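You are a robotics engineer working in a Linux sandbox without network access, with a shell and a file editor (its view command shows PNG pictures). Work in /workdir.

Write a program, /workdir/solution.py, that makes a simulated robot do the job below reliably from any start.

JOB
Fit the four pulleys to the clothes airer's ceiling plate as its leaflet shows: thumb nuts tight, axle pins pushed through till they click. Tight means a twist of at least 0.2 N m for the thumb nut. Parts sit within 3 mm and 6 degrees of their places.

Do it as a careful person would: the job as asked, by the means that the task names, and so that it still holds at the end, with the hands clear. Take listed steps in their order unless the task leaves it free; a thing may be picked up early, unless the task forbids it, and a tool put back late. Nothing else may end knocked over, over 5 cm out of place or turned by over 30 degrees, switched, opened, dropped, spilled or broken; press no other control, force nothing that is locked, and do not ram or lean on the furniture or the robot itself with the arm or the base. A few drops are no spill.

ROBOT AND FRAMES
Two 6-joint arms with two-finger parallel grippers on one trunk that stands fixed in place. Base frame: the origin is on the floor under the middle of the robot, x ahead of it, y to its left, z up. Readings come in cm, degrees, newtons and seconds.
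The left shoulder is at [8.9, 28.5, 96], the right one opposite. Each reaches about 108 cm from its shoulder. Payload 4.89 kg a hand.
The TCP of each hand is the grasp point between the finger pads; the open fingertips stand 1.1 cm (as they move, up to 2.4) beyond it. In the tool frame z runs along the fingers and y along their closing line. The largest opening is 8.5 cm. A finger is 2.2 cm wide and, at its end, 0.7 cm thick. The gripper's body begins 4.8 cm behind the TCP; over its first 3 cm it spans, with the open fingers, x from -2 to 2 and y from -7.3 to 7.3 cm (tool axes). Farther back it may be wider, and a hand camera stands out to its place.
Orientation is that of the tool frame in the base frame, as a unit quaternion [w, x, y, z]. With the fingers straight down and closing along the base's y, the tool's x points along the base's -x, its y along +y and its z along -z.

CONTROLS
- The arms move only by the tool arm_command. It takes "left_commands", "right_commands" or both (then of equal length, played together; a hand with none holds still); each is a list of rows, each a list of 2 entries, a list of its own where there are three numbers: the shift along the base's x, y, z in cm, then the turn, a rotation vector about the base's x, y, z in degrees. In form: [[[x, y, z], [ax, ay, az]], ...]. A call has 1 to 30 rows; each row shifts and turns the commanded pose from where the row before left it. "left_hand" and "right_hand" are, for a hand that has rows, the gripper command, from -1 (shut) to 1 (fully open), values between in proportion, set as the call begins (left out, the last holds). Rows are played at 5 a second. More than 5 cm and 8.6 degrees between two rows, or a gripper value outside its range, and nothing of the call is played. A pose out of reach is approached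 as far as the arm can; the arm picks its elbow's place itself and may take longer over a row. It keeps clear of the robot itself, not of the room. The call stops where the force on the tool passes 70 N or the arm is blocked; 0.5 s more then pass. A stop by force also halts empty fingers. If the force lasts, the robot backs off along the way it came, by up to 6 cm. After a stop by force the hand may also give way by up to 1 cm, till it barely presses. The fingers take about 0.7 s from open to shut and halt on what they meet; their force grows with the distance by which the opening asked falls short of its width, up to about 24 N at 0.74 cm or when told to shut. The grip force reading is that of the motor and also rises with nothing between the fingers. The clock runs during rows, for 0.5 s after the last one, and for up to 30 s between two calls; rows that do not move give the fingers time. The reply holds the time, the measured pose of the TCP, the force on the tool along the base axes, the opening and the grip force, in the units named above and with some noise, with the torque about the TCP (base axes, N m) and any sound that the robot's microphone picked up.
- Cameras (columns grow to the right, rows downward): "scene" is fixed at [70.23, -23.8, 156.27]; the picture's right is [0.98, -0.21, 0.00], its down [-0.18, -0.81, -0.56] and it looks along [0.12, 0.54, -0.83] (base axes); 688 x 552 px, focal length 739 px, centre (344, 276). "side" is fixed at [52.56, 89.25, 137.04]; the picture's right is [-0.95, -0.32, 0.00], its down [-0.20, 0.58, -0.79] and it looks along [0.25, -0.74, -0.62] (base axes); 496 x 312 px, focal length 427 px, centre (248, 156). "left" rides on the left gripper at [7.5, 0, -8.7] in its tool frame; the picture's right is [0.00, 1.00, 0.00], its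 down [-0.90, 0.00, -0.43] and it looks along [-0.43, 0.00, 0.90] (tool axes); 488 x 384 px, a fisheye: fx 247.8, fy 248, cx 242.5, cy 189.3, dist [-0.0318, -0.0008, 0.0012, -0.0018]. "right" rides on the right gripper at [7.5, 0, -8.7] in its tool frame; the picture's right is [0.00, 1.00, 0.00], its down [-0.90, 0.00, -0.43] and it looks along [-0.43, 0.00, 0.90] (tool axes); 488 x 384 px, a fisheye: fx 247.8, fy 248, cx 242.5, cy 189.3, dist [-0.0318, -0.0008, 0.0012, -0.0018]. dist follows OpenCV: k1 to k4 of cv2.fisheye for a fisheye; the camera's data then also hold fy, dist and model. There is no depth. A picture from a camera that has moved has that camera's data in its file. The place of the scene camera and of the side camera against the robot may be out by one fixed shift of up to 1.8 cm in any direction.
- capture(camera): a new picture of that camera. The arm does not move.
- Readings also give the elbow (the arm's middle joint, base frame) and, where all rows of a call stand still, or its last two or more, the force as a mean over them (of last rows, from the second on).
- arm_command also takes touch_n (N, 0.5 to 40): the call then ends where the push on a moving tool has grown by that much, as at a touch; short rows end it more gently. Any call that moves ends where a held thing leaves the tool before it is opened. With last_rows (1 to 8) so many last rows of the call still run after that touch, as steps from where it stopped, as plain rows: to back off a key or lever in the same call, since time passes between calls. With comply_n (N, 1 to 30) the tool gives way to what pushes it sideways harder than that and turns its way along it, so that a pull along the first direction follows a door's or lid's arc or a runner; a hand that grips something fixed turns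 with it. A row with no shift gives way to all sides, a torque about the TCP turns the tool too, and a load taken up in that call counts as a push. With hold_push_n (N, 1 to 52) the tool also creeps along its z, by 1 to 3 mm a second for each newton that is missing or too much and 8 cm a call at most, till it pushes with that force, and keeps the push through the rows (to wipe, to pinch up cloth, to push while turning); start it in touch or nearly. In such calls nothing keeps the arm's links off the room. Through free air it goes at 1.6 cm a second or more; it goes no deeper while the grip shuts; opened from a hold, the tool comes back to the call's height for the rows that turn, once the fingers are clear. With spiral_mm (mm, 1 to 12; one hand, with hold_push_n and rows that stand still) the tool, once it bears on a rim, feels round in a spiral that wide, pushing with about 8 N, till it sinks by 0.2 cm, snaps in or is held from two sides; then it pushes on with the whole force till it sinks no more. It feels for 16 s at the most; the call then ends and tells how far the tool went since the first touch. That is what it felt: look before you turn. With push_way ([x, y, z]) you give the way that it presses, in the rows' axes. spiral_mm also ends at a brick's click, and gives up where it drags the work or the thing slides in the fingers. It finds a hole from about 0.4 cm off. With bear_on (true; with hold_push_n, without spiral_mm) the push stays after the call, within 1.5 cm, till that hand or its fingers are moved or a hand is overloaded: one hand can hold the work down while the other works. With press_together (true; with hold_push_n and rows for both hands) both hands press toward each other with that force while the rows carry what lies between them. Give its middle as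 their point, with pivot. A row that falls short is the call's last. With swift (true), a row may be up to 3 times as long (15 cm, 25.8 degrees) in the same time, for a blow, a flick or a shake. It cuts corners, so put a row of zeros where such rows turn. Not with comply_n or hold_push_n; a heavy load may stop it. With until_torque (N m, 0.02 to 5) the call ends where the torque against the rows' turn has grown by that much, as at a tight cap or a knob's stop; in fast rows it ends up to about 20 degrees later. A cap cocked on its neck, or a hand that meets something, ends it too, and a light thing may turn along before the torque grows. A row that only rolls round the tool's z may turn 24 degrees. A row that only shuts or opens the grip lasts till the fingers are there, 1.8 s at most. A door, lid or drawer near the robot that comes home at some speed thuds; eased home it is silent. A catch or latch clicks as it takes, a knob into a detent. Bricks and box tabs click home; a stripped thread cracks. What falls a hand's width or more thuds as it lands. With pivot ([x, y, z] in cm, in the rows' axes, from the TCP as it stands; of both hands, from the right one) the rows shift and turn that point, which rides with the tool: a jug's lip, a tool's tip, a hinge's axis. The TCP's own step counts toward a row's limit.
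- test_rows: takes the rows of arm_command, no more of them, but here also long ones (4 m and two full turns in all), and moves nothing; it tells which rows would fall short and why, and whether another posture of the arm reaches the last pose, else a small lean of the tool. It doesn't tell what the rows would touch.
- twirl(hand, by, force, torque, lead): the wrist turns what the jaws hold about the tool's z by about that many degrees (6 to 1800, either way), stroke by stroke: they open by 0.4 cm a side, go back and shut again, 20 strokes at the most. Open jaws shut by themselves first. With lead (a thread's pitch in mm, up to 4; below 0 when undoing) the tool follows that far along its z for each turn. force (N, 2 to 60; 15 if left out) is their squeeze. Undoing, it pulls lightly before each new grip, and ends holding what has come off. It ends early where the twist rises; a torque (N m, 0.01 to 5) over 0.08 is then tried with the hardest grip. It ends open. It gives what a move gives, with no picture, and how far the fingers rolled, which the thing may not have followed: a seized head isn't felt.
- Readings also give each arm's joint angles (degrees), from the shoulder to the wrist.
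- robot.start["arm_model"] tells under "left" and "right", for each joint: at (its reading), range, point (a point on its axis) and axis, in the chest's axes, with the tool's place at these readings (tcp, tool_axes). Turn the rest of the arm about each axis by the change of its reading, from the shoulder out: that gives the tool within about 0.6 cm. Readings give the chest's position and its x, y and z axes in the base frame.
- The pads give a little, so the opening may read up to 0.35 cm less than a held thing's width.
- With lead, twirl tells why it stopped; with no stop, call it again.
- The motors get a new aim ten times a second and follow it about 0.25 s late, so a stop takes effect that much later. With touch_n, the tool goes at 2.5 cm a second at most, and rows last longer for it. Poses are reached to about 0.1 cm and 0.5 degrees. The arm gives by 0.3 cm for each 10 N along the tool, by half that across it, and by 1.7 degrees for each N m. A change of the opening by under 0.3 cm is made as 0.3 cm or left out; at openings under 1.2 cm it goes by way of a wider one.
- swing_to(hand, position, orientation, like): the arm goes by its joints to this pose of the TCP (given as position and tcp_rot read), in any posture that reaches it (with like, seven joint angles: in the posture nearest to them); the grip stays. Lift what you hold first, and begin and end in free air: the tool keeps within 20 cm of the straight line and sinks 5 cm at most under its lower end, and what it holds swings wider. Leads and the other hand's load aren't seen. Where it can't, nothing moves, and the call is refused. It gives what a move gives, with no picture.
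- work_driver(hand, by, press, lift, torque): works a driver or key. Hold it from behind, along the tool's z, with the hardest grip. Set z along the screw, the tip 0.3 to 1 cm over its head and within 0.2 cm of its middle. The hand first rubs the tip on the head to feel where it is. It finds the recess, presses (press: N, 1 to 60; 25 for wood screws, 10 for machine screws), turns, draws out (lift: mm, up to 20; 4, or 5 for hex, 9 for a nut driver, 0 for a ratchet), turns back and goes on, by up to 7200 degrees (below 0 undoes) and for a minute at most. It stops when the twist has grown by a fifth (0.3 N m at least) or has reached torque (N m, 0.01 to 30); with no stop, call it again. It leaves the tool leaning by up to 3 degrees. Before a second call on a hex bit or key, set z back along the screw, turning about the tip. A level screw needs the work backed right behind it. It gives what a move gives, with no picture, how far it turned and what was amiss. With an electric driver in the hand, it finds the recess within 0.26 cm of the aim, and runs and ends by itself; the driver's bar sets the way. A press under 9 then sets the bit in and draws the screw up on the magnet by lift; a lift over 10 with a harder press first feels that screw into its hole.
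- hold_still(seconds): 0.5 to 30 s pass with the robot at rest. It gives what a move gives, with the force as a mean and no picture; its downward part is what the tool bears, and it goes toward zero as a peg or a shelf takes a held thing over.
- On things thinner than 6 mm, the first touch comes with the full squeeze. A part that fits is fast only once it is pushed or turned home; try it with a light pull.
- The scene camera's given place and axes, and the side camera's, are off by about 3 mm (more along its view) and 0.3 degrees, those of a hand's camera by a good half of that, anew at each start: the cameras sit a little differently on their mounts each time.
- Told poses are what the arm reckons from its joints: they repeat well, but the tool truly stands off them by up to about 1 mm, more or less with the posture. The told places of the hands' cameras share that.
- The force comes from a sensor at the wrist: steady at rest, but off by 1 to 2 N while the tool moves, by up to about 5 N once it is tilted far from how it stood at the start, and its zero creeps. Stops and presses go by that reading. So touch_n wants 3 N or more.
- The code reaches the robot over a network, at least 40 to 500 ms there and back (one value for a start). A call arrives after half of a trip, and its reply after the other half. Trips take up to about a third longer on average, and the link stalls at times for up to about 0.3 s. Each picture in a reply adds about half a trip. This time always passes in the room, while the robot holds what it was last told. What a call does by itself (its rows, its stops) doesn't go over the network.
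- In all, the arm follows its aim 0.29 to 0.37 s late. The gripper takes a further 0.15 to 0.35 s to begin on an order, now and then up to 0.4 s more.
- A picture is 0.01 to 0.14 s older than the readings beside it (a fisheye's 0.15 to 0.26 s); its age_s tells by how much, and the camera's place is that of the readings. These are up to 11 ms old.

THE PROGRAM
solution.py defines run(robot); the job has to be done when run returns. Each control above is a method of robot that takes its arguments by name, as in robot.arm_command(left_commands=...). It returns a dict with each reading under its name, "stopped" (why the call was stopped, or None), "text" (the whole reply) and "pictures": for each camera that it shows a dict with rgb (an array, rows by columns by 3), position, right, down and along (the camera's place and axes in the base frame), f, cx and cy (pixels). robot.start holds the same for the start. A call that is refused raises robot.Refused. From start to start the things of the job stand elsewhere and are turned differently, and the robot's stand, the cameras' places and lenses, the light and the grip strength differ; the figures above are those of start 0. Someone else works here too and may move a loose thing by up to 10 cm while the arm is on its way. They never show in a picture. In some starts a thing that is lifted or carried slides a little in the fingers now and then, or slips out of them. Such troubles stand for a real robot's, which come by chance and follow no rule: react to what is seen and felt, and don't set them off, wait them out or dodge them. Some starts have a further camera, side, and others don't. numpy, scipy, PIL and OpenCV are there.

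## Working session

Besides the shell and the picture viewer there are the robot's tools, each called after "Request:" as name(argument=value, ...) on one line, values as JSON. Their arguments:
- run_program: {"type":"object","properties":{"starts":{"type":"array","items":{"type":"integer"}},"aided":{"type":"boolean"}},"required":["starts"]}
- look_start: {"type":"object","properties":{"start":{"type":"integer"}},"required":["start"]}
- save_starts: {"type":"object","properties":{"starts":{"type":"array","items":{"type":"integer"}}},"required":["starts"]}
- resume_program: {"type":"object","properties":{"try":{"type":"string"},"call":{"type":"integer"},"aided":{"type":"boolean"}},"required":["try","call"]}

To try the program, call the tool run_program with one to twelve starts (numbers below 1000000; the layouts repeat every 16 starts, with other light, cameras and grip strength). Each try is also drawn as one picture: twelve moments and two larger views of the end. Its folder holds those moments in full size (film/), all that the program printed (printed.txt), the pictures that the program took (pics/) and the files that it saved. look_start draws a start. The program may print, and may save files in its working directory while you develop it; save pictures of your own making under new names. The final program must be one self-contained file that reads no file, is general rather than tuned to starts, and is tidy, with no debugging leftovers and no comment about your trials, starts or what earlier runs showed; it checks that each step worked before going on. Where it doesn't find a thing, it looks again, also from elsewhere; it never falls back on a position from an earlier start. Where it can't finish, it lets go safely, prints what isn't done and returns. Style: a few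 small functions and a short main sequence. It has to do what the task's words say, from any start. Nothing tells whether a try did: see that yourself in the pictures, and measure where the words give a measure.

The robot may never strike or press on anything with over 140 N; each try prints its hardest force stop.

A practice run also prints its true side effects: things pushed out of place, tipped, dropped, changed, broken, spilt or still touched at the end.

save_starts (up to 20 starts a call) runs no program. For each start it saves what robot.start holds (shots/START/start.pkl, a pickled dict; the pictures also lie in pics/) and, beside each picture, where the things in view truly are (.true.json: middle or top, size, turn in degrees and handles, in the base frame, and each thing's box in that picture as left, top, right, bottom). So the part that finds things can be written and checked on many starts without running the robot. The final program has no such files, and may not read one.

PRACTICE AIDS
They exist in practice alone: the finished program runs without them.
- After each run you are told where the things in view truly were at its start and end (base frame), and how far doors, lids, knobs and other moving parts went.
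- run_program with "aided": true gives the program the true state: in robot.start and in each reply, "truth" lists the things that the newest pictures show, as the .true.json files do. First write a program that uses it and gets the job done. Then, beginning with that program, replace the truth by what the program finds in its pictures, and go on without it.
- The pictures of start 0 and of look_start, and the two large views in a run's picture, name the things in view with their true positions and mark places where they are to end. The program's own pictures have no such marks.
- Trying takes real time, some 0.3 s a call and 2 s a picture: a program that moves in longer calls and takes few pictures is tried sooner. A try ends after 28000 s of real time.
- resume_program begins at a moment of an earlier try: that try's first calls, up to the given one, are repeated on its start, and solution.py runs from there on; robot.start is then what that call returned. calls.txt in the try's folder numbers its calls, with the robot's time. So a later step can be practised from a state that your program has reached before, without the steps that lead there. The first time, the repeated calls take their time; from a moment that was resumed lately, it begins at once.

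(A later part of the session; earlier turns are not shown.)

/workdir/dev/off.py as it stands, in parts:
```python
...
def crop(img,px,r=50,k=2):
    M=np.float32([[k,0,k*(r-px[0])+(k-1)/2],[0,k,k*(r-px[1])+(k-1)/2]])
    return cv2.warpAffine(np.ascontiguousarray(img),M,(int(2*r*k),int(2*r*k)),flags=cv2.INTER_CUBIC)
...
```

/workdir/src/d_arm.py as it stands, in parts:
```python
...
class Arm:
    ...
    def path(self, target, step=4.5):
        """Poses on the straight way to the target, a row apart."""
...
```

Request:
run_program(starts=[502,503,504,506,508,509,510,512,513,514,515,517])

```text
start 502: the program ran to its end; ended at 1294 s after 653 calls; force stops 0; side effects: none; picture: runs/042_start502/film.png
truly, at the start (base frame, cm): ceiling plate middle [81.4, 28.4, 72.9], turned -94.0 degrees; pulley yoke middle [93.4, 43.3, 73.7], turned -77.0 degrees; pulley wheel middle [70.1, 52.1, 74.4], turned -92.0 degrees; pulley yoke middle [92.1, 31.1, 73.7], turned -94.0 degrees; pulley wheel middle [75.1, 51.9, 74.4], turned -92.0 degrees; pulley yoke middle [93.0, 23.9, 73.7], turned -90.0 degrees; pulley wheel middle [80.1, 51.7, 74.4], turned -92.0 degrees; pulley yoke middle [92.1, 14.8, 73.7], turned -96.0 degrees; pulley wheel middle [85.1, 51.5, 74.4], turned -92.0 degrees; thumb nut middle [85.0, 6.6, 72.7], turned 27.0 degrees; axle pin middle [68.0, 24.1, 73.5], turned -97.0 degrees; thumb nut middle [66.8, 38.5, 72.7], turned 84.0 degrees; axle pin middle [67.3, 19.2, 73.5], turned -97.0 degrees; thumb nut middle [77.9, 8.4, 72.7], turned 28.0 degrees; axle pin middle [66.7, 14.2, 73.5], turned -97.0 degrees; thumb nut middle [64.0, 2.5, 72.7], turned -80.0 degrees
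truly, at the end (base frame, cm): ceiling plate middle [81.4, 28.1, 72.9], turned -94.0 degrees; pulley yoke middle [82.4, 38.9, 74.1], turned -94.0 degrees; pulley wheel middle [78.2, 17.6, 74.9], turned -95.0 degrees; pulley yoke middle [81.9, 31.7, 74.1], turned -95.0 degrees; pulley wheel middle [79.4, 31.9, 74.9], turned -95.0 degrees; pulley yoke middle [81.3, 24.5, 74.1], turned -95.0 degrees; pulley wheel middle [79.8, 39.1, 74.9], turned -94.0 degrees; pulley yoke middle [80.7, 17.4, 74.1], turned -95.0 degrees; pulley wheel middle [78.7, 24.8, 74.9], turned -95.0 degrees; thumb nut middle [83.4, 24.4, 73.4], turned 26.0 degrees; axle pin middle [79.5, 39.1, 75.0], turned -94.0 degrees; thumb nut middle [84.5, 38.7, 73.4], turned 62.0 degrees; axle pin middle [79.0, 31.9, 75.0], turned -95.0 degrees; thumb nut middle [84.0, 31.5, 73.4], turned 36.0 degrees; axle pin middle [78.3, 24.8, 75.0], turned -95.0 degrees; thumb nut middle [82.8, 17.2, 73.4], turned -68.0 degrees
All four pulleys are fitted, the nuts tight and the pins home.

start 503: the program ran to its end; ended at 1279 s after 736 calls; force stops 0; side effects: none; picture: runs/042_start503/film.png
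truly, at the start (base frame, cm): ceiling plate middle [79.5, 29.3, 72.9], turned -84.0 degrees; pulley yoke middle [88.0, 49.7, 73.7], turned -63.0 degrees; pulley wheel middle [65.1, 49.8, 74.4], turned -91.0 degrees; pulley yoke middle [92.2, 41.5, 73.7], turned -101.0 degrees; pulley wheel middle [70.1, 49.8, 74.4], turned -91.0 degrees; pulley yoke middle [92.7, 34.1, 73.7], turned -113.0 degrees; pulley wheel middle [75.1, 49.7, 74.4], turned -91.0 degrees; pulley yoke middle [91.6, 24.2, 73.7], turned -76.0 degrees; pulley wheel middle [80.1, 49.6, 74.4], turned -91.0 degrees; thumb nut middle [69.6, 17.1, 72.7], turned 144.0 degrees; axle pin middle [68.1, 42.6, 73.5], turned -89.0 degrees; thumb nut middle [78.6, 10.4, 72.7], turned -97.0 degrees; axle pin middle [68.2, 37.6, 73.5], turned -89.0 degrees; thumb nut middle [91.2, 12.5, 72.7], turned -157.0 degrees; axle pin middle [68.3, 32.6, 73.5], turned -89.0 degrees; thumb nut middle [89.8, 18.4, 72.7], turned -12.0 degrees
truly, at the end (base frame, cm): ceiling plate middle [79.6, 29.3, 72.9], turned -84.0 degrees; pulley yoke middle [78.8, 40.0, 74.1], turned -84.0 degrees; pulley wheel middle [78.4, 18.3, 74.9], turned -84.0 degrees; pulley yoke middle [80.9, 18.6, 74.1], turned -84.0 degrees; pulley wheel middle [77.7, 25.5, 74.9], turned -84.0 degrees; pulley yoke middle [79.5, 32.9, 74.1], turned -84.0 degrees; pulley wheel middle [76.3, 39.8, 74.9], turned -84.0 degrees; pulley yoke middle [80.2, 25.7, 74.1], turned -84.0 degrees; pulley wheel middle [77.0, 32.6, 74.9], turned -84.0 degrees; thumb nut middle [81.6, 33.1, 73.4], turned 158.0 degrees; axle pin middle [78.0, 18.3, 75.0], turned -84.0 degrees; thumb nut middle [82.3, 25.9, 73.4], turned -83.0 degrees; axle pin middle [75.9, 39.7,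 75.0], turned -85.0 degrees; thumb nut middle [83.0, 18.8, 73.4], turned -152.0 degrees; axle pin middle [76.6, 32.6, 75.0], turned -84.0 degrees; thumb nut middle [80.9, 40.3, 73.4], turned 1.0 degrees
All four pulleys are fitted, the nuts tight and the pins home.

start 504: the program ran to its end; ended at 1560 s after 691 calls; force stops 0; side effects: none; picture: runs/042_start504/film.png
truly, at the start (base frame, cm): ceiling plate middle [76.5, 19.3, 72.9], turned -89.0 degrees; pulley yoke middle [87.2, 29.8, 73.7], turned -55.0 degrees; pulley wheel middle [68.8, 41.0, 74.4], turned -89.0 degrees; pulley yoke middle [87.0, 19.5, 73.7], turned -73.0 degrees; pulley wheel middle [73.8, 41.1, 74.4], turned -89.0 degrees; pulley yoke middle [89.2, 12.8, 73.7], turned -81.0 degrees; pulley wheel middle [78.8, 41.2, 74.4], turned -89.0 degrees; pulley yoke middle [86.3, 6.0, 73.7], turned -86.0 degrees; pulley wheel middle [83.8, 41.3, 74.4], turned -89.0 degrees; thumb nut middle [56.8, 23.9, 72.7], turned -86.0 degrees; axle pin middle [60.5, 18.1, 73.5], turned -89.0 degrees; thumb nut middle [68.4, -0.3, 72.7], turned 168.0 degrees; axle pin middle [60.6, 13.1, 73.5], turned -89.0 degrees; thumb nut middle [63.9, 23.9, 72.7], turned 136.0 degrees; axle pin middle [60.6, 8.1, 73.5], turned -89.0 degrees; thumb nut middle [74.8, -2.0, 72.7], turned -152.0 degrees
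truly, at the end (base frame, cm): ceiling plate middle [76.7, 19.1, 72.9], turned -90.0 degrees; pulley yoke middle [76.9, 29.9, 74.1], turned -90.0 degrees; pulley wheel middle [74.4, 15.5, 74.9], turned -89.0 degrees; pulley yoke middle [76.9, 22.7, 74.1], turned -90.0 degrees; pulley wheel middle [74.3, 29.9, 74.9], turned -90.0 degrees; pulley yoke middle [77.0, 15.6, 74.1], turned -89.0 degrees; pulley wheel middle [74.4, 22.7, 74.9], turned -90.0 degrees; pulley yoke middle [77.0, 8.4, 74.1], turned -90.0 degrees; pulley wheel middle [74.4, 8.4, 74.9], turned -90.0 degrees; thumb nut middle [79.0, 22.8, 73.4], turned -62.0 degrees; axle pin middle [73.9, 29.9, 75.0], turned -90.0 degrees; thumb nut middle [79.1, 8.4, 73.4], turned 179.0 degrees; axle pin middle [74.0, 22.7, 75.0], turned -90.0 degrees; thumb nut middle [78.9, 30.0, 73.4], turned 133.0 degrees; axle pin middle [74.0, 15.5, 75.0], turned -89.0 degrees; thumb nut middle [79.1, 15.6, 73.4], turned -142.0 degrees
While trying to set yoke 2: the fingers missed the yoke.
While trying to set yoke 3: the part slipped out of the fingers.
While trying to screw thumb nut 2 on: the part slipped out of the fingers.
While trying to set wheel 4: the part slipped out of the fingers.
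All four pulleys are fitted, the nuts tight and the pins home.

start 506: the program ran to its end; ended at 1404 s after 742 calls; force stops 0; side effects: none; picture: runs/042_start506/film.png
truly, at the start (base frame, cm): ceiling plate middle [71.7, 17.9, 72.9], turned -91.0 degrees; pulley yoke middle [86.4, 28.4, 73.7], turned -70.0 degrees; pulley wheel middle [59.5, 38.6, 74.4], turned -86.0 degrees; pulley yoke middle [85.7, 20.4, 73.7], turned -120.0 degrees; pulley wheel middle [64.5, 39.0, 74.4], turned -86.0 degrees; pulley yoke middle [83.9, 12.5, 73.7], turned -82.0 degrees; pulley wheel middle [69.5, 39.3, 74.4], turned -86.0 degrees; pulley yoke middle [81.8, 6.1, 73.7], turned -86.0 degrees; pulley wheel middle [74.5, 39.7, 74.4], turned -86.0 degrees; thumb nut middle [57.9, 0.3, 72.7], turned -171.0 degrees; axle pin middle [59.8, 24.3, 73.5], turned -78.0 degrees; thumb nut middle [62.7, -0.1, 72.7], turned -6.0 degrees; axle pin middle [60.8, 19.4, 73.5], turned -78.0 degrees; thumb nut middle [62.9, -5.4, 72.7], turned 113.0 degrees; axle pin middle [61.9, 14.5, 73.5], turned -78.0 degrees; thumb nut middle [83.9, -3.1, 72.7], turned -90.0 degrees
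truly, at the end (base frame, cm): ceiling plate middle [71.8, 17.8, 72.9], turned -91.0 degrees; pulley yoke middle [72.1, 28.6, 74.1], turned -90.0 degrees; pulley wheel middle [69.4, 7.0, 74.9], turned -90.0 degrees; pulley yoke middle [72.1, 21.4, 74.1], turned -90.0 degrees; pulley wheel middle [69.5, 21.4, 74.9], turned -90.0 degrees; pulley yoke middle [71.9, 14.2, 74.1], turned -91.0 degrees; pulley wheel middle [69.6, 28.6, 74.9], turned -90.0 degrees; pulley yoke middle [71.9, 7.0, 74.1], turned -90.0 degrees; pulley wheel middle [69.4, 14.2, 74.9], turned -91.0 degrees; thumb nut middle [74.0, 14.2, 73.4], turned -149.0 degrees; axle pin middle [69.2, 28.6, 75.0], turned -90.0 degrees; thumb nut middle [74.2, 28.6, 73.4], turned -46.0 degrees; axle pin middle [69.1, 21.4, 75.0], turned -90.0 degrees; thumb nut middle [74.0, 7.0, 73.4], turned 79.0 degrees; axle pin middle [69.0, 14.2, 75.0], turned -91.0 degrees; thumb nut middle [74.1, 21.4, 73.4], turned -78.0 degrees
While trying to screw thumb nut 4 on: the part slipped out of the fingers.
All four pulleys are fitted, the nuts tight and the pins home.

start 508: the program ran to its end; ended at 1155 s after 618 calls; force stops 0; side effects: none; picture: runs/042_start508/film.png
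truly, at the start (base frame, cm): ceiling plate middle [75.1, 21.4, 72.9], turned -87.0 degrees; pulley yoke middle [91.0, 34.8, 73.7], turned -84.0 degrees; pulley wheel middle [65.9, 42.8, 74.4], turned -79.0 degrees; pulley yoke middle [90.7, 27.2, 73.7], turned -69.0 degrees; pulley wheel middle [70.8, 43.7, 74.4], turned -79.0 degrees; pulley yoke middle [88.7, 19.3, 73.7], turned -77.0 degrees; pulley wheel middle [75.7, 44.7, 74.4], turned -79.0 degrees; pulley yoke middle [91.5, 9.6, 73.7], turned -92.0 degrees; pulley wheel middle [80.6, 45.6, 74.4], turned -79.0 degrees; thumb nut middle [61.6, 12.6, 72.7], turned 170.0 degrees; axle pin middle [63.0, 35.3, 73.5], turned -89.0 degrees; thumb nut middle [85.7, 1.1, 72.7], turned 47.0 degrees; axle pin middle [63.0, 30.3, 73.5], turned -89.0 degrees; thumb nut middle [63.7, 7.1, 72.7], turned 166.0 degrees; axle pin middle [63.1, 25.3, 73.5], turned -89.0 degrees; thumb nut middle [74.9, -2.6, 72.7], turned 180.0 degrees
truly, at the end (base frame, cm): ceiling plate middle [75.2, 21.5, 72.9], turned -87.0 degrees; pulley yoke middle [74.8, 32.3, 74.1], turned -87.0 degrees; pulley wheel middle [72.7, 24.9, 74.9], turned -87.0 degrees; pulley yoke middle [75.6, 17.9, 74.1], turned -87.0 degrees; pulley wheel middle [72.3, 32.2, 74.9], turned -87.0 degrees; pulley yoke middle [75.2, 25.1, 74.1], turned -87.0 degrees; pulley wheel middle [73.1, 17.8, 74.9], turned -87.0 degrees; pulley yoke middle [76.0, 10.7, 74.1], turned -87.0 degrees; pulley wheel middle [73.5, 10.6, 74.9], turned -87.0 degrees; thumb nut middle [76.9, 32.4, 73.4], turned 176.0 degrees; axle pin middle [73.1, 10.6, 75.0], turned -87.0 degrees; thumb nut middle [77.7, 18.0, 73.4], turned 44.0 degrees; axle pin middle [71.9, 32.1, 75.0], turned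 -87.0 degrees; thumb nut middle [77.3, 25.2, 73.4], turned -177.0 degrees; axle pin middle [72.3, 24.9, 75.0], turned -87.0 degrees; thumb nut middle [78.1, 10.8, 73.4], turned -162.0 degrees
All four pulleys are fitted, the nuts tight and the pins home.

start 509: the program ran to its end; ended at 1163 s after 608 calls; force stops 0; side effects: none; picture: runs/042_start509/film.png
truly, at the start (base frame, cm): ceiling plate middle [81.3, 17.5, 72.9], turned -90.0 degrees; pulley yoke middle [92.4, 28.6, 73.7], turned -95.0 degrees; pulley wheel middle [67.0, 39.6, 74.4], turned -85.0 degrees; pulley yoke middle [93.9, 21.5, 73.7], turned -105.0 degrees; pulley wheel middle [71.9, 40.1, 74.4], turned -85.0 degrees; pulley yoke middle [94.8, 14.7, 73.7], turned -76.0 degrees; pulley wheel middle [76.9, 40.5, 74.4], turned -85.0 degrees; pulley yoke middle [91.8, 5.2, 73.7], turned -95.0 degrees; pulley wheel middle [81.9, 41.0, 74.4], turned -85.0 degrees; thumb nut middle [73.2, 4.1, 72.7], turned 89.0 degrees; axle pin middle [67.9, 26.9, 73.5], turned -94.0 degrees; thumb nut middle [68.4, -1.3, 72.7], turned 91.0 degrees; axle pin middle [67.5, 22.0, 73.5], turned -94.0 degrees; thumb nut middle [73.6, 13.3, 72.7], turned -32.0 degrees; axle pin middle [67.2, 17.0, 73.5], turned -94.0 degrees; thumb nut middle [81.7, -6.6, 72.7], turned -60.0 degrees
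truly, at the end (base frame, cm): ceiling plate middle [81.4, 17.3, 72.9], turned -90.0 degrees; pulley yoke middle [81.6, 28.1, 74.1], turned -91.0 degrees; pulley wheel middle [79.1, 6.5, 74.9], turned -90.0 degrees; pulley yoke middle [81.6, 20.9, 74.1], turned -90.0 degrees; pulley wheel middle [79.1, 21.0, 74.9], turned -90.0 degrees; pulley yoke middle [81.6, 6.5, 74.1], turned -90.0 degrees; pulley wheel middle [79.1, 28.1, 74.9], turned -91.0 degrees; pulley yoke middle [81.6, 13.7, 74.1], turned -90.0 degrees; pulley wheel middle [79.1, 13.8, 74.9], turned -90.0 degrees; thumb nut middle [83.7, 20.9, 73.4], turned 95.0 degrees; axle pin middle [78.7, 28.1, 75.0], turned -91.0 degrees; thumb nut middle [83.7, 6.5, 73.4], turned 108.0 degrees; axle pin middle [78.7, 21.0, 75.0], turned -90.0 degrees; thumb nut middle [83.8, 28.1, 73.4], turned -34.0 degrees; axle pin middle [78.7, 6.5, 75.0], turned -90.0 degrees; thumb nut middle [83.7, 13.7, 73.4], turned -47.0 degrees
All four pulleys are fitted, the nuts tight and the pins home.

start 510: the program ran to its end; ended at 1132 s after 627 calls; force stops 0; side effects: none; picture: runs/042_start510/film.png
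truly, at the start (base frame, cm): ceiling plate middle [78.0, 23.2, 72.9], turned -90.0 degrees; pulley yoke middle [88.0, 33.3, 73.7], turned -90.0 degrees; pulley wheel middle [67.7, 46.4, 74.4], turned -96.0 degrees; pulley yoke middle [87.8, 26.9, 73.7], turned -89.0 degrees; pulley wheel middle [72.7, 45.8, 74.4], turned -96.0 degrees; pulley yoke middle [88.0, 18.9, 73.7], turned -90.0 degrees; pulley wheel middle [77.6, 45.2, 74.4], turned -96.0 degrees; pulley yoke middle [78.0, 4.0, 73.7], turned -91.0 degrees; pulley wheel middle [82.6, 44.7, 74.4], turned -96.0 degrees; thumb nut middle [68.4, 11.1, 72.7], turned 123.0 degrees; axle pin middle [59.4, 28.5, 73.5], turned -85.0 degrees; thumb nut middle [62.5, 1.0, 72.7], turned 174.0 degrees; axle pin middle [59.8, 23.5, 73.5], turned -85.0 degrees; thumb nut middle [88.6, 5.0, 72.7], turned -94.0 degrees; axle pin middle [60.2, 18.5, 73.5], turned -85.0 degrees; thumb nut middle [67.3, 27.5, 72.7], turned 9.0 degrees
truly, at the end (base frame, cm): ceiling plate middle [77.9, 23.3, 72.9], turned -90.0 degrees; pulley yoke middle [78.1, 34.0, 74.1], turned -90.0 degrees; pulley wheel middle [75.6, 12.4, 74.9], turned -90.0 degrees; pulley yoke middle [78.1, 26.8, 74.1], turned -89.0 degrees; pulley wheel middle [75.6, 26.8, 74.9], turned -89.0 degrees; pulley yoke middle [78.2, 19.7, 74.1], turned -90.0 degrees; pulley wheel middle [75.5, 34.0, 74.9], turned -90.0 degrees; pulley yoke middle [78.2, 12.4, 74.1], turned -90.0 degrees; pulley wheel middle [75.6, 19.7, 74.9], turned -90.0 degrees; thumb nut middle [80.2, 26.9, 73.4], turned 130.0 degrees; axle pin middle [75.1, 34.0, 75.0], turned -90.0 degrees; thumb nut middle [80.3, 12.5, 73.4], turned -168.0 degrees; axle pin middle [75.2, 26.8, 75.0],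 turned -89.0 degrees; thumb nut middle [80.2, 19.7, 73.4], turned -92.0 degrees; axle pin middle [75.2, 19.7, 75.0], turned -90.0 degrees; thumb nut middle [80.2, 34.1, 73.4], turned 6.0 degrees
While trying to set yoke 4: the fingers missed the yoke.
All four pulleys are fitted, the nuts tight and the pins home.

start 512: the program ran to its end; ended at 1360 s after 604 calls; force stops 0; side effects: none; picture: runs/042_start512/film.png
truly, at the start (base frame, cm): ceiling plate middle [78.5, 26.3, 72.9], turned -86.0 degrees; pulley yoke middle [93.1, 42.5, 73.7], turned -67.0 degrees; pulley wheel middle [69.9, 47.8, 74.4], turned -92.0 degrees; pulley yoke middle [94.8, 31.6, 73.7], turned -120.0 degrees; pulley wheel middle [74.9, 47.7, 74.4], turned -92.0 degrees; pulley yoke middle [93.6, 24.6, 73.7], turned -96.0 degrees; pulley wheel middle [79.9, 47.5, 74.4], turned -92.0 degrees; pulley yoke middle [97.0, 17.8, 73.7], turned -110.0 degrees; pulley wheel middle [84.9, 47.3, 74.4], turned -92.0 degrees; thumb nut middle [88.0, 10.6, 72.7], turned 164.0 degrees; axle pin middle [65.3, 37.1, 73.5], turned -88.0 degrees; thumb nut middle [102.0, 10.6, 72.7], turned -117.0 degrees; axle pin middle [65.5, 32.1, 73.5], turned -88.0 degrees; thumb nut middle [69.7, 6.0, 72.7], turned -36.0 degrees; axle pin middle [65.7, 27.1, 73.5], turned -88.0 degrees; thumb nut middle [75.6, 6.6, 72.7], turned 133.0 degrees
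truly, at the end (base frame, cm): ceiling plate middle [78.5, 26.3, 72.9], turned -85.0 degrees; pulley yoke middle [77.8, 37.0, 74.1], turned -86.0 degrees; pulley wheel middle [77.0, 15.4, 74.9], turned -86.0 degrees; pulley yoke middle [79.6, 15.5, 74.1], turned -86.0 degrees; pulley wheel middle [75.3, 36.8, 74.9], turned -86.0 degrees; pulley yoke middle [78.4, 29.9, 74.1], turned -86.0 degrees; pulley wheel middle [75.9, 29.7, 74.9], turned -86.0 degrees; pulley yoke middle [79.0, 22.7, 74.1], turned -86.0 degrees; pulley wheel middle [76.4, 22.6, 74.9], turned -86.0 degrees; thumb nut middle [79.9, 37.2, 73.4], turned 178.0 degrees; axle pin middle [74.9, 36.8, 75.0], turned -86.0 degrees; thumb nut middle [81.6, 15.7, 73.4], turned -114.0 degrees; axle pin middle [76.6, 15.3, 75.0], turned -86.0 degrees; thumb nut middle [81.1, 22.9, 73.4], turned -25.0 degrees; axle pin middle [75.5, 29.7, 75.0], turned -86.0 degrees; thumb nut middle [80.5, 30.0, 73.4], turned 150.0 degrees
All four pulleys are fitted, the nuts tight and the pins home.

start 513: the program ran to its end; ended at 1328 s after 612 calls; force stops 0; side effects: none; picture: runs/042_start513/film.png
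truly, at the start (base frame, cm): ceiling plate middle [81.7, 18.0, 72.9], turned -95.0 degrees; pulley yoke middle [90.7, 39.2, 73.7], turned -125.0 degrees; pulley wheel middle [67.2, 46.5, 74.4], turned -89.0 degrees; pulley yoke middle [93.0, 26.1, 73.7], turned -90.0 degrees; pulley wheel middle [72.2, 46.6, 74.4], turned -89.0 degrees; pulley yoke middle [92.8, 18.5, 73.7], turned -102.0 degrees; pulley wheel middle [77.2, 46.7, 74.4], turned -89.0 degrees; pulley yoke middle [92.6, 10.5, 73.7], turned -92.0 degrees; pulley wheel middle [82.2, 46.8, 74.4], turned -89.0 degrees; thumb nut middle [93.2, 4.1, 72.7], turned 123.0 degrees; axle pin middle [71.2, 36.1, 73.5], turned -87.0 degrees; thumb nut middle [70.8, 0.4, 72.7], turned -91.0 degrees; axle pin middle [71.5, 31.1, 73.5], turned -87.0 degrees; thumb nut middle [62.8, 19.3, 72.7], turned -38.0 degrees; axle pin middle [71.7, 26.1, 73.5], turned -87.0 degrees; thumb nut middle [64.5, 7.8, 72.7], turned 122.0 degrees
truly, at the end (base frame, cm): ceiling plate middle [81.8, 17.9, 72.9], turned -96.0 degrees; pulley yoke middle [80.9, 7.1, 74.1], turned -95.0 degrees; pulley wheel middle [78.4, 7.3, 74.9], turned -95.0 degrees; pulley yoke middle [83.1, 28.6, 74.1], turned -95.0 degrees; pulley wheel middle [79.1, 14.5, 74.9], turned -96.0 degrees; pulley yoke middle [82.3, 21.4, 74.1], turned -95.0 degrees; pulley wheel middle [79.8, 21.7, 74.9], turned -95.0 degrees; pulley yoke middle [81.6, 14.3, 74.1], turned -96.0 degrees; pulley wheel middle [80.6, 28.9, 74.9], turned -95.0 degrees; thumb nut middle [84.5, 21.2, 73.4], turned 127.0 degrees; axle pin middle [78.0, 7.4, 75.0], turned -95.0 degrees; thumb nut middle [83.7, 14.1, 73.4], turned -78.0 degrees; axle pin middle [80.2, 28.9, 75.0],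 turned -95.0 degrees; thumb nut middle [85.2, 28.4, 73.4], turned -39.0 degrees; axle pin middle [78.7, 14.6, 75.0], turned -96.0 degrees; thumb nut middle [83.0, 6.9, 73.4], turned 132.0 degrees
All four pulleys are fitted, the nuts tight and the pins home.

start 514: the program ran to its end; ended at 1195 s after 615 calls; force stops 0; side effects: none; picture: runs/042_start514/film.png
truly, at the start (base frame, cm): ceiling plate middle [82.5, 18.5, 72.9], turned -89.0 degrees; pulley yoke middle [95.8, 26.5, 73.7], turned -99.0 degrees; pulley wheel middle [70.7, 38.9, 74.4], turned -83.0 degrees; pulley yoke middle [93.9, 19.7, 73.7], turned -77.0 degrees; pulley wheel middle [75.7, 39.6, 74.4], turned -83.0 degrees; pulley yoke middle [94.9, 12.6, 73.7], turned -86.0 degrees; pulley wheel middle [80.7, 40.2, 74.4], turned -83.0 degrees; pulley yoke middle [97.4, 4.6, 73.7], turned -81.0 degrees; pulley wheel middle [85.6, 40.9, 74.4], turned -83.0 degrees; thumb nut middle [72.3, -0.2, 72.7], turned 32.0 degrees; axle pin middle [68.1, 25.0, 73.5], turned -90.0 degrees; thumb nut middle [62.0, 13.3, 72.7], turned -133.0 degrees; axle pin middle [68.1, 20.0, 73.5], turned -90.0 degrees; thumb nut middle [96.4, -2.3, 72.7], turned 19.0 degrees; axle pin middle [68.1, 15.0, 73.5], turned -90.0 degrees; thumb nut middle [74.4, 16.8, 72.7], turned -71.0 degrees
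truly, at the end (base frame, cm): ceiling plate middle [82.6, 18.4, 72.9], turned -89.0 degrees; pulley yoke middle [82.6, 29.2, 74.1], turned -89.0 degrees; pulley wheel middle [80.3, 14.7, 74.9], turned -89.0 degrees; pulley yoke middle [82.8, 21.9, 74.1], turned -89.0 degrees; pulley wheel middle [80.3, 21.9, 74.9], turned -89.0 degrees; pulley yoke middle [82.9, 14.8, 74.1], turned -89.0 degrees; pulley wheel middle [80.1, 29.2, 74.9], turned -89.0 degrees; pulley yoke middle [83.0, 7.6, 74.1], turned -89.0 degrees; pulley wheel middle [80.4, 7.6, 74.9], turned -89.0 degrees; thumb nut middle [85.0, 14.8, 73.4], turned -12.0 degrees; axle pin middle [79.7, 29.2, 75.0], turned -89.0 degrees; thumb nut middle [84.9, 22.0, 73.4], turned -122.0 degrees; axle pin middle [79.9, 21.9, 75.0], turned -89.0 degrees; thumb nut middle [85.0, 7.6, 73.4], turned 21.0 degrees; axle pin middle [80.0, 14.7, 75.0], turned -89.0 degrees; thumb nut middle [84.8, 29.2, 73.4], turned -66.0 degrees
All four pulleys are fitted, the nuts tight and the pins home.

start 515: the program ran to its end; ended at 1237 s after 618 calls; force stops 0; side effects: none; picture: runs/042_start515/film.png
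truly, at the start (base frame, cm): ceiling plate middle [86.3, 17.5, 72.9], turned -90.0 degrees; pulley yoke middle [98.2, 30.1, 73.7], turned -98.0 degrees; pulley wheel middle [83.4, 38.2, 74.4], turned -89.0 degrees; pulley yoke middle [96.1, 21.2, 73.7], turned -77.0 degrees; pulley wheel middle [88.4, 38.3, 74.4], turned -89.0 degrees; pulley yoke middle [98.8, 15.6, 73.7], turned -89.0 degrees; pulley wheel middle [93.4, 38.3, 74.4], turned -89.0 degrees; pulley yoke middle [97.0, 2.0, 73.7], turned -101.0 degrees; pulley wheel middle [98.4, 38.4, 74.4], turned -89.0 degrees; thumb nut middle [79.4, -2.6, 72.7], turned -119.0 degrees; axle pin middle [74.8, 27.6, 73.5], turned -82.0 degrees; thumb nut middle [77.6, 5.2, 72.7], turned -53.0 degrees; axle pin middle [75.5, 22.6, 73.5], turned -82.0 degrees; thumb nut middle [70.6, -1.3, 72.7], turned -2.0 degrees; axle pin middle [76.2, 17.6, 73.5], turned -82.0 degrees; thumb nut middle [68.6, 7.0, 72.7], turned 124.0 degrees
truly, at the end (base frame, cm): ceiling plate middle [86.4, 17.7, 72.9], turned -90.0 degrees; pulley yoke middle [86.5, 28.4, 74.1], turned -90.0 degrees; pulley wheel middle [84.0, 28.4, 74.9], turned -90.0 degrees; pulley yoke middle [86.6, 21.3, 74.1], turned -90.0 degrees; pulley wheel middle [84.0, 21.3, 74.9], turned -90.0 degrees; pulley yoke middle [86.5, 14.0, 74.1], turned -89.0 degrees; pulley wheel middle [84.0, 14.0, 74.9], turned -89.0 degrees; pulley yoke middle [86.6, 6.8, 74.1], turned -90.0 degrees; pulley wheel middle [84.0, 6.8, 74.9], turned -90.0 degrees; thumb nut middle [88.7, 14.1, 73.4], turned -102.0 degrees; axle pin middle [83.6, 28.4, 75.0], turned -90.0 degrees; thumb nut middle [88.6, 28.5, 73.4], turned -47.0 degrees; axle pin middle [83.6, 21.2, 75.0],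 turned -90.0 degrees; thumb nut middle [88.7, 6.9, 73.4], turned 10.0 degrees; axle pin middle [83.6, 6.8, 75.0], turned -90.0 degrees; thumb nut middle [88.6, 21.3, 73.4], turned 131.0 degrees
All four pulleys are fitted, the nuts tight and the pins home.

start 517: the program ran to its end; ended at 1709 s after 705 calls; force stops 0; side effects: none; picture: runs/042_start517/film.png
truly, at the start (base frame, cm): ceiling plate middle [81.1, 11.6, 72.9], turned 92.0 degrees; pulley yoke middle [96.4, 28.0, 73.7], turned -108.0 degrees; pulley wheel middle [72.7, 40.9, 74.4], turned -95.0 degrees; pulley yoke middle [82.1, 32.5, 73.7], turned -100.0 degrees; pulley wheel middle [77.6, 40.4, 74.4], turned -95.0 degrees; pulley yoke middle [93.5, 12.8, 73.7], turned -104.0 degrees; pulley wheel middle [82.6, 40.0, 74.4], turned -95.0 degrees; pulley yoke middle [92.7, 7.2, 73.7], turned -87.0 degrees; pulley wheel middle [87.6, 39.5, 74.4], turned -95.0 degrees; thumb nut middle [67.7, -2.0, 72.7], turned -20.0 degrees; axle pin middle [69.5, 31.9, 73.5], turned -93.0 degrees; thumb nut middle [68.4, 8.8, 72.7], turned -176.0 degrees; axle pin middle [69.2, 26.9, 73.5], turned -93.0 degrees; thumb nut middle [104.6, -3.9, 72.7], turned -136.0 degrees; axle pin middle [68.9, 21.9, 73.5], turned -93.0 degrees; thumb nut middle [98.5, -2.6, 72.7], turned 134.0 degrees
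truly, at the end (base frame, cm): ceiling plate middle [80.6, 11.4, 72.9], turned 93.0 degrees; pulley yoke middle [81.0, 0.6, 74.1], turned 93.0 degrees; pulley wheel middle [83.4, 0.7, 74.9], turned -87.0 degrees; pulley yoke middle [80.0, 22.2, 74.1], turned 93.0 degrees; pulley wheel middle [83.2, 7.9, 74.9], turned -88.0 degrees; pulley yoke middle [80.3, 15.0, 74.1], turned 93.0 degrees; pulley wheel middle [82.5, 22.3, 74.9], turned -87.0 degrees; pulley yoke middle [80.7, 7.8, 74.1], turned 92.0 degrees; pulley wheel middle [82.8, 15.1, 74.9], turned -87.0 degrees; thumb nut middle [78.2, 14.9, 73.4], turned 4.0 degrees; axle pin middle [83.9, 0.8, 75.0], turned 93.0 degrees; thumb nut middle [77.8, 22.1, 73.4], turned -169.0 degrees; axle pin middle [83.6, 7.9, 75.0], turned 93.0 degrees; thumb nut middle [78.8, 0.5, 73.4], turned -119.0 degrees; axle pin middle [82.9, 22.3, 75.0], turned 93.0 degrees; thumb nut middle [78.5, 7.7, 73.4], turned 140.0 degrees
All four pulleys are fitted, the nuts tight and the pins home.
```

```bash
cd /workdir; ls runs/042_start504/film; cat > dev/ends.py <<'E'
from off import *
tiles=[]
for d in sorted(glob.glob(f'/workdir/runs/{sys.argv[1]}_start*')):
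    st=int(d.split('start')[1]); 
    f=sorted(x for x in glob.glob(d+'/film/*.png') if 'scene' in x or 'end' in x or True)
    print(st,[os.path.basename(x) for x in f][-3:])
E
cd dev; python ends.py 042 | head -2; python -c "
import cv2; print(cv2.imread('/workdir/runs/042_start504/film.png').shape)"
```

```text
00_0s.png
01_57s.png
02_118s.png
03_168s.png
04_240s.png
05_371s.png
06_508s.png
07_779s.png
08_921s.png
09_1087s.png
10_1339s.png
11_1560s.png
502 ['09_991s.png', '10_1159s.png', '11_1294s.png']
503 ['09_899s.png', '10_1114s.png', '11_1279s.png']
(1000, 1280, 3)
```

View /workdir/runs/042_start504/film.png

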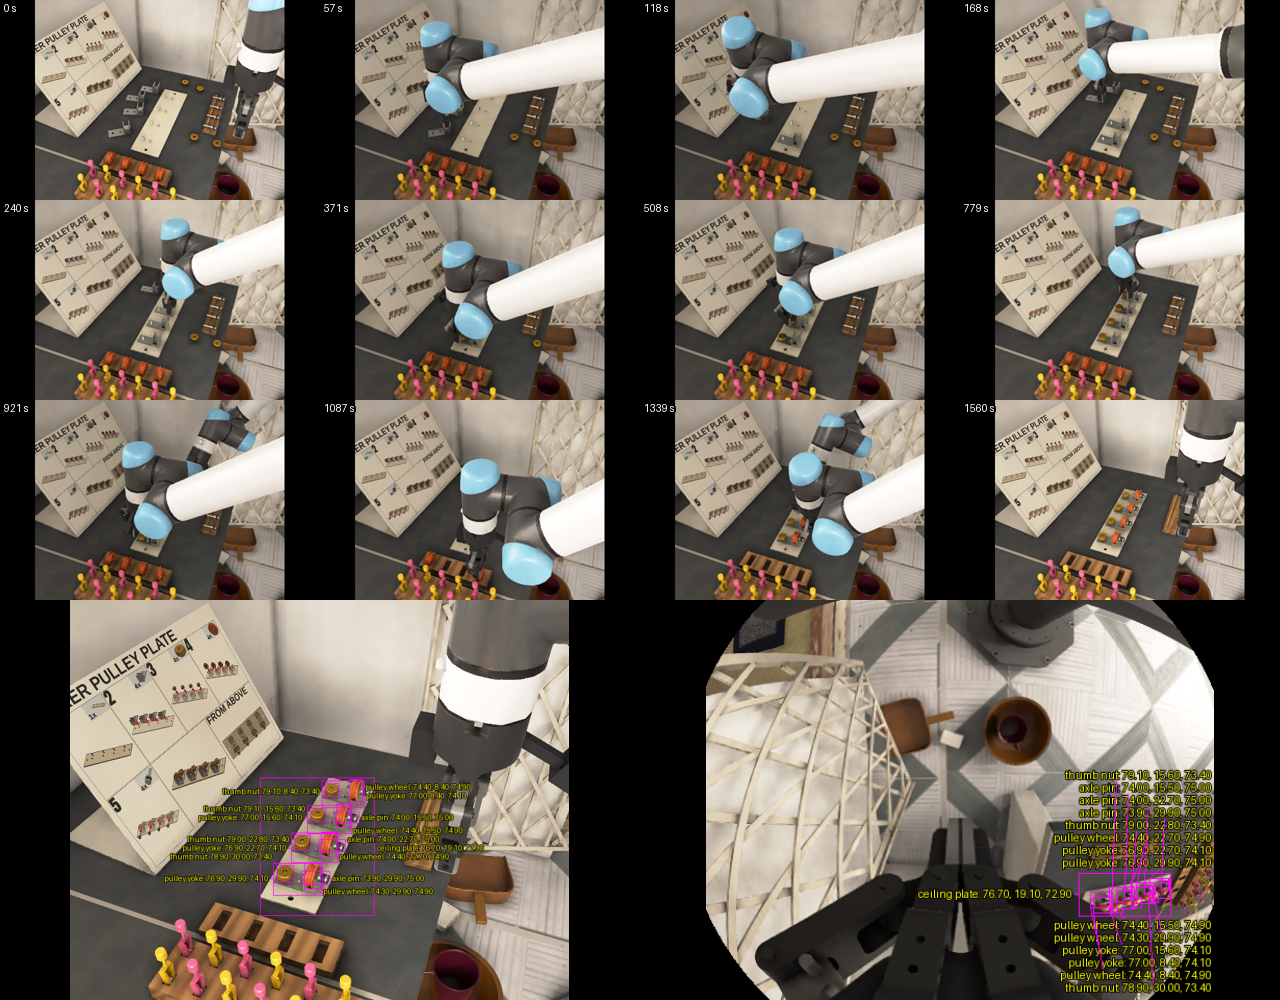

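```bash
cd /workdir && md5sum solution.py dev/final_042.py && wc -l solution.py && ls runs | grep '^042' && ls runs/042_start504 runs/042_start504/film && ls runs/042_start504/pics | tail -8 && for d in runs/042_start*; do echo "== $d"; cat $d/printed.txt | head -30; done
```

```text
a949ce222ea04e61e4bc6643cecb383c  solution.py
a949ce222ea04e61e4bc6643cecb383c  dev/final_042.py
1475 solution.py
042_start502
042_start503
042_start504
042_start506
042_start508
042_start509
042_start510
042_start512
042_start513
042_start514
042_start515
042_start517
runs/042_start504:
calls.txt
film
film.png
pics
printed.txt
solution.py

runs/042_start504/film:
00_0s.png
01_57s.png
02_118s.png
03_168s.png
04_240s.png
05_371s.png
06_508s.png
07_779s.png
08_921s.png
09_1087s.png
10_1339s.png
11_1560s.png
709_left.json
709_left.png
712_left.json
712_left.png
719_left.json
719_left.png
737_left.json
737_left.png
== runs/042_start502
All four pulleys are fitted, the nuts tight and the pins home.
== runs/042_start503
All four pulleys are fitted, the nuts tight and the pins home.
== runs/042_start504
While trying to set yoke 2: the fingers missed the yoke.
While trying to set yoke 3: the part slipped out of the fingers.
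While trying to screw thumb nut 2 on: the part slipped out of the fingers.
While trying to set wheel 4: the part slipped out of the fingers.
All four pulleys are fitted, the nuts tight and the pins home.
== runs/042_start506
While trying to screw thumb nut 4 on: the part slipped out of the fingers.
All four pulleys are fitted, the nuts tight and the pins home.
== runs/042_start508
All four pulleys are fitted, the nuts tight and the pins home.
== runs/042_start509
All four pulleys are fitted, the nuts tight and the pins home.
== runs/042_start510
While trying to set yoke 4: the fingers missed the yoke.
All four pulleys are fitted, the nuts tight and the pins home.
== runs/042_start512
All four pulleys are fitted, the nuts tight and the pins home.
== runs/042_start513
All four pulleys are fitted, the nuts tight and the pins home.
== runs/042_start514
All four pulleys are fitted, the nuts tight and the pins home.
== runs/042_start515
All four pulleys are fitted, the nuts tight and the pins home.
== runs/042_start517
All four pulleys are fitted, the nuts tight and the pins home.
```

```bash
cd /workdir && python3 -c "
from PIL import Image
import glob
for d in sorted(glob.glob('runs/042_start*')):
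    f=sorted(glob.glob(d+'/film/11_*'))[0]
    print(f, Image.open(f).size, Image.open(d+'/film.png').size, sorted(glob.glob(d+'/pics/*.png'))[-1])
"; tail -25 runs/042_start504/calls.txt | cut -c1-220; grep -n "^def " solution.py | tail -40
```

```text
runs/042_start502/film/11_1294s.png (640, 400) (1280, 1000) runs/042_start502/pics/695_left.png
runs/042_start503/film/11_1279s.png (640, 400) (1280, 1000) runs/042_start503/pics/781_left.png
runs/042_start504/film/11_1560s.png (640, 400) (1280, 1000) runs/042_start504/pics/737_left.png
runs/042_start506/film/11_1404s.png (640, 400) (1280, 1000) runs/042_start506/pics/783_left.png
runs/042_start508/film/11_1155s.png (640, 400) (1280, 1000) runs/042_start508/pics/658_left.png
runs/042_start509/film/11_1163s.png (640, 400) (1280, 1000) runs/042_start509/pics/647_left.png
runs/042_start510/film/11_1132s.png (640, 400) (1280, 1000) runs/042_start510/pics/668_left.png
runs/042_start512/film/11_1360s.png (640, 400) (1280, 1000) runs/042_start512/pics/648_left.png
runs/042_start513/film/11_1328s.png (640, 400) (1280, 1000) runs/042_start513/pics/654_left.png
runs/042_start514/film/11_1195s.png (640, 400) (1280, 1000) runs/042_start514/pics/657_left.png
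runs/042_start515/film/11_1237s.png (640, 400) (1280, 1000) runs/042_start515/pics/660_left.png
runs/042_start517/film/11_1709s.png (640, 400) (1280, 1000) runs/042_start517/pics/752_left.png
667 1508.0 s arm_command
668 1509.2 s arm_command
669 1510.6 s arm_command
670 1512.0 s arm_command
671 1513.5 s arm_command
672 1514.7 s arm_command
673 1515.9 s arm_command
674 1518.0 s arm_command
675 1519.4 s arm_command
676 1523.4 s arm_command
677 1523.8 s capture
678 1525.4 s arm_command
679 1527.5 s arm_command
680 1529.5 s arm_command
681 1531.1 s arm_command
682 1537.6 s arm_command
683 1539.2 s arm_command
684 1541.5 s arm_command
685 1543.1 s arm_command
686 1544.9 s arm_command
687 1546.6 s arm_command
688 1548.7 s arm_command
689 1552.9 s arm_command
690 1555.8 s arm_command
691 1559.4 s arm_command
970:def take(arm, bench, pose, grip):
987:def carry(arm, bench, place):
1003:def check_held(arm, view):
1012:def asides(way, first):
1017:def lower(arm, target, height):
1031:def let_go(arm, opening):
1037:def set_down(arm, bench, place):
1045:def park(arm):
1052:def free_places(left, bench, part, pose, goal):
1067:def moves(arm, bench, part, pose, lie, places):
1093:def plan_move(arm, bench, part, pose, places):
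1106:def move_aside(left, right, bench, part, pose, goal):
1124:def supply(left, right, bench, part, goal):
1151:def see_plate(arm, bench, pose, opening=None):
1170:def put_on(left, right, bench, part, station):
1189:def require_fitted(bench, part, station, there):
1196:def over_nut(bench, station, yaw):
1201:def see_nut(arm, bench, station, yaw):
1205:def nut_depth(arm, bench, station):
1214:def pinch_nut(arm, bench, station):
1221:def reach_down(arm, pose, opening):
1227:def roll(arm, angle, per_row, shift=0 * Z, opening=None, **options):
1234:def run_down(arm, bench, station):
1260:def screw_on(left, right, bench, station):
1267:def press(arm, pose, force):
1277:def hold_plate(watcher, arm, bench, post):
1293:def twist_by_rim(arm, bench, station, yaw, torque):
1302:def felt_twist(arm, angle):
1311:def twist_by_top(arm, bench, station, yaw, torque):
1324:def tighten(left, right, bench, station):
1338:def astride(arm, bench, station):
1348:def see_yoke(arm, bench, station):
1352:def before_cheek(bench, station):
1357:def push_pin(arm, start, home):
1372:def insert_pin(arm, bench, station, pose):
1389:def click_pin(arm, bench, station):
1412:def fit_pin(left, right, bench, station):
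1424:def draw_back(left, right, bench):
1440:def leaflet():
1456:def run(robot):
```

View /workdir/runs/042_start504/film/11_1560s.png

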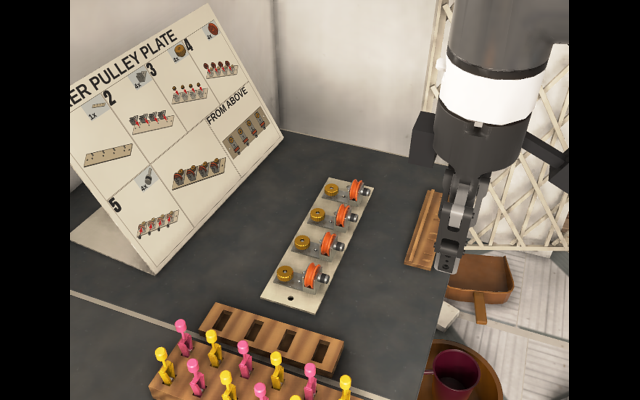

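```bash
cd /workdir && cat > dev/endcrop.py <<'E'
from PIL import Image, ImageDraw
import numpy as np, cv2, glob
ds=sorted(glob.glob('runs/042_start*'))
tiles=[]
for d in ds:
    im=Image.open(sorted(glob.glob(d+'/film/11_*'))[0]).convert('RGB')
    a=np.array(im); h=cv2.cvtColor(a,cv2.COLOR_RGB2HSV).astype(int)
    m=((h[...,0]<11)&(h[...,1]>165)&(h[...,2]>150)).astype(np.float32)
    s=cv2.boxFilter(m,-1,(110,110),normalize=False,borderType=cv2.BORDER_CONSTANT)
    y,x=np.unravel_index(s.argmax(),s.shape)
    ys,xs=np.nonzero(m[max(0,y-60):y+60,max(0,x-60):x+60])
    x=int(xs.mean())+max(0,x-60); y=int(ys.mean())+max(0,y-60)
    t=im.crop((x-80,y-80,x+80,y+80)).resize((560,560),Image.LANCZOS)
    ImageDraw.Draw(t).text((5,5),d[-3:],fill=(255,255,0))
    tiles.append(t)
for k in range(2):
    o=Image.new('RGB',(1680,1120))
    for i,t in enumerate(tiles[6*k:6*k+6]): o.paste(t,(560*(i%3),560*(i//3)))
    o.save(f'dev/end042_{k}.png')
E
python3 dev/endcrop.py; sed -n 1355,1475p solution.py
```

```text
def push_pin(arm, start, home):
    """Push the pin toward its catch, too gently to drag the plate. Tells whether it got there."""
    arm.aim(start @ inv(arm.load.held))
    axis, unloaded, stalls = home[:3, 0], arm.read("ft_force"), 0
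    for _ in range(24):
        force = arm.read("ft_force") - unloaded
        push, short = -force @ axis, (at(home) - at(arm.pose() @ arm.load.held)) @ axis
        stalls = stalls + 1 if push > 6 else 0
        if short < 0.9 or stalls >= (1 if short < 1.15 else 3):
            break
        arm.shift(arm.give((8.5 - push) * axis + 0.7 * (force + push * axis)), step=0.13)
    arm.shift(arm.give(force))
    return short < 1.25


def insert_pin(arm, bench, station, pose):
    """Put a pin through the cheeks and the wheel as far as its catch."""
    see_yoke(arm, bench, station)
    home, place, arm.heard_click = bench.home(PIN, station), before_cheek(bench, station), False
    arm.shift(3 * Z)
    take(arm, bench, *look_closely(arm, bench, PIN, pose, place))
    carry(arm, bench, raised(place @ frame(-0.8 * X), 1))
    check_held(arm, arm.look())
    if not any(push_pin(arm, frame(aside) @ place, home) for aside in asides(home[:3, 0], Z)):
        arm.go(place @ frame(-X) @ inv(arm.load.held))
        raise Setback("the axle pin did not go through")
    arm.load, bench.lost = None, None
    bench.fitted.add((PIN, station))
    arm.grip(2.4)
    arm.shift(-5 * arm.pose()[:3, 2])


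def click_pin(arm, bench, station):
    """Squeeze the pin home between one finger on its head and one on the far cheek; the arm helps
    a weak grip. The far finger may end on the pin's tip; then the click has to tell."""
    def squeeze(advance, opening):
        arm.play([(advance / 2, 0 * Z)] * 2 + [(0 * Z, 0 * Z)], opening)

    def home():
        return arm.read("width") < (3.75 if arm.heard_click else 3.22)

    see_yoke(arm, bench, station)
    reach_down(arm, astride(arm, bench, station), 5.7)
    axis, unloaded = bench.plate[:3, 0], arm.read("ft_force")
    for advance, opening in ((0.15, 4.5), (0.25, 4.0), (0.15, 0), (0.05, 0)):
        squeeze(advance * axis, opening)
    for push in (10, 12, 14, 16, 18, 18, 18):
        if not home():
            squeeze(arm.give((push + (arm.read("ft_force") - unloaded) @ axis) * axis), 0)
    there, clicked = arm.read("width") > 2.7, home()
    let_go(arm, 5.2)
    require_fitted(bench, PIN, station, there)
    require(clicked, "the axle pin did not click home")


def fit_pin(left, right, bench, station):
    post = (3.5, -7.2, 65, 30) if station > 0 else (3.3, -14.9, 90, 30)
    if (PIN, station) not in bench.fitted:
        pose = supply(left, right, bench, PIN, before_cheek(bench, station))
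        hold_plate(left, right, bench, post)
        insert_pin(left, bench, station, pose)
    hold_plate(left, right, bench, post)
    click_pin(left, bench, station)


# ---------------------------------------------------------------- main sequence

def draw_back(left, right, bench):
    """Put back what the hands hold, or note where it fell, and take them clear."""
    for arm in (left, right):
        try:
            if arm.load:
                bench.lost = at(arm.pose() @ arm.load.held, arm.load.part.middle)
                if not arm.slipped():
                    set_down(arm, bench, arm.load.tool @ arm.load.held)
        except Setback:
            bench.lost = at(arm.pose(), FINGER * Z)
        if arm.pose()[2, 3] < BENCH[2] + 16 and not arm.post:
            let_go(arm, max(arm.read("width"), arm.load.width if arm.load else 0) + 1.2)
        arm.load = None
    park(right)


def leaflet():
    """The steps in their order: what each is called, its function and what that is told."""
    yield "find the plate and the parts", survey
    for number, station in enumerate(STATIONS, 1):
        yield f"set yoke {number}", put_on, YOKE, station
    for number, station in enumerate(STATIONS, 1):
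        yield f"screw thumb nut {number} on", screw_on, station
    for number, station in enumerate(STATIONS, 1):
        yield f"tighten thumb nut {number}", tighten, station
    yield "free the plate", draw_back
    for number, station in enumerate(STATIONS, 1):
        yield f"set wheel {number}", put_on, WHEEL, station
    for number, station in enumerate(STATIONS, 1):
        yield f"fit axle pin {number}", fit_pin, station


def run(robot):
    left, right, bench = Arm(robot, "left"), Arm(robot, "right"), Bench()
    steps, setbacks = list(leaflet()), 0
    while steps and setbacks < 5:
        name, step, *arguments = steps[0]
        try:
            if setbacks:
                draw_back(left, right, bench)
            step(left, right, bench, *arguments)
            steps, setbacks = steps[1:], 0
        except (Setback, robot.Refused) as setback:
            print(f"While trying to {name}: {setback}.")
            setbacks += 1
    with suppress(Setback, robot.Refused):
        draw_back(left, right, bench)
        park(left)
    if steps:
        print("Not done:", ", ".join(step[0] for step in steps))
    else:
        print("All four pulleys are fitted, the nuts tight and the pins home.")
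```

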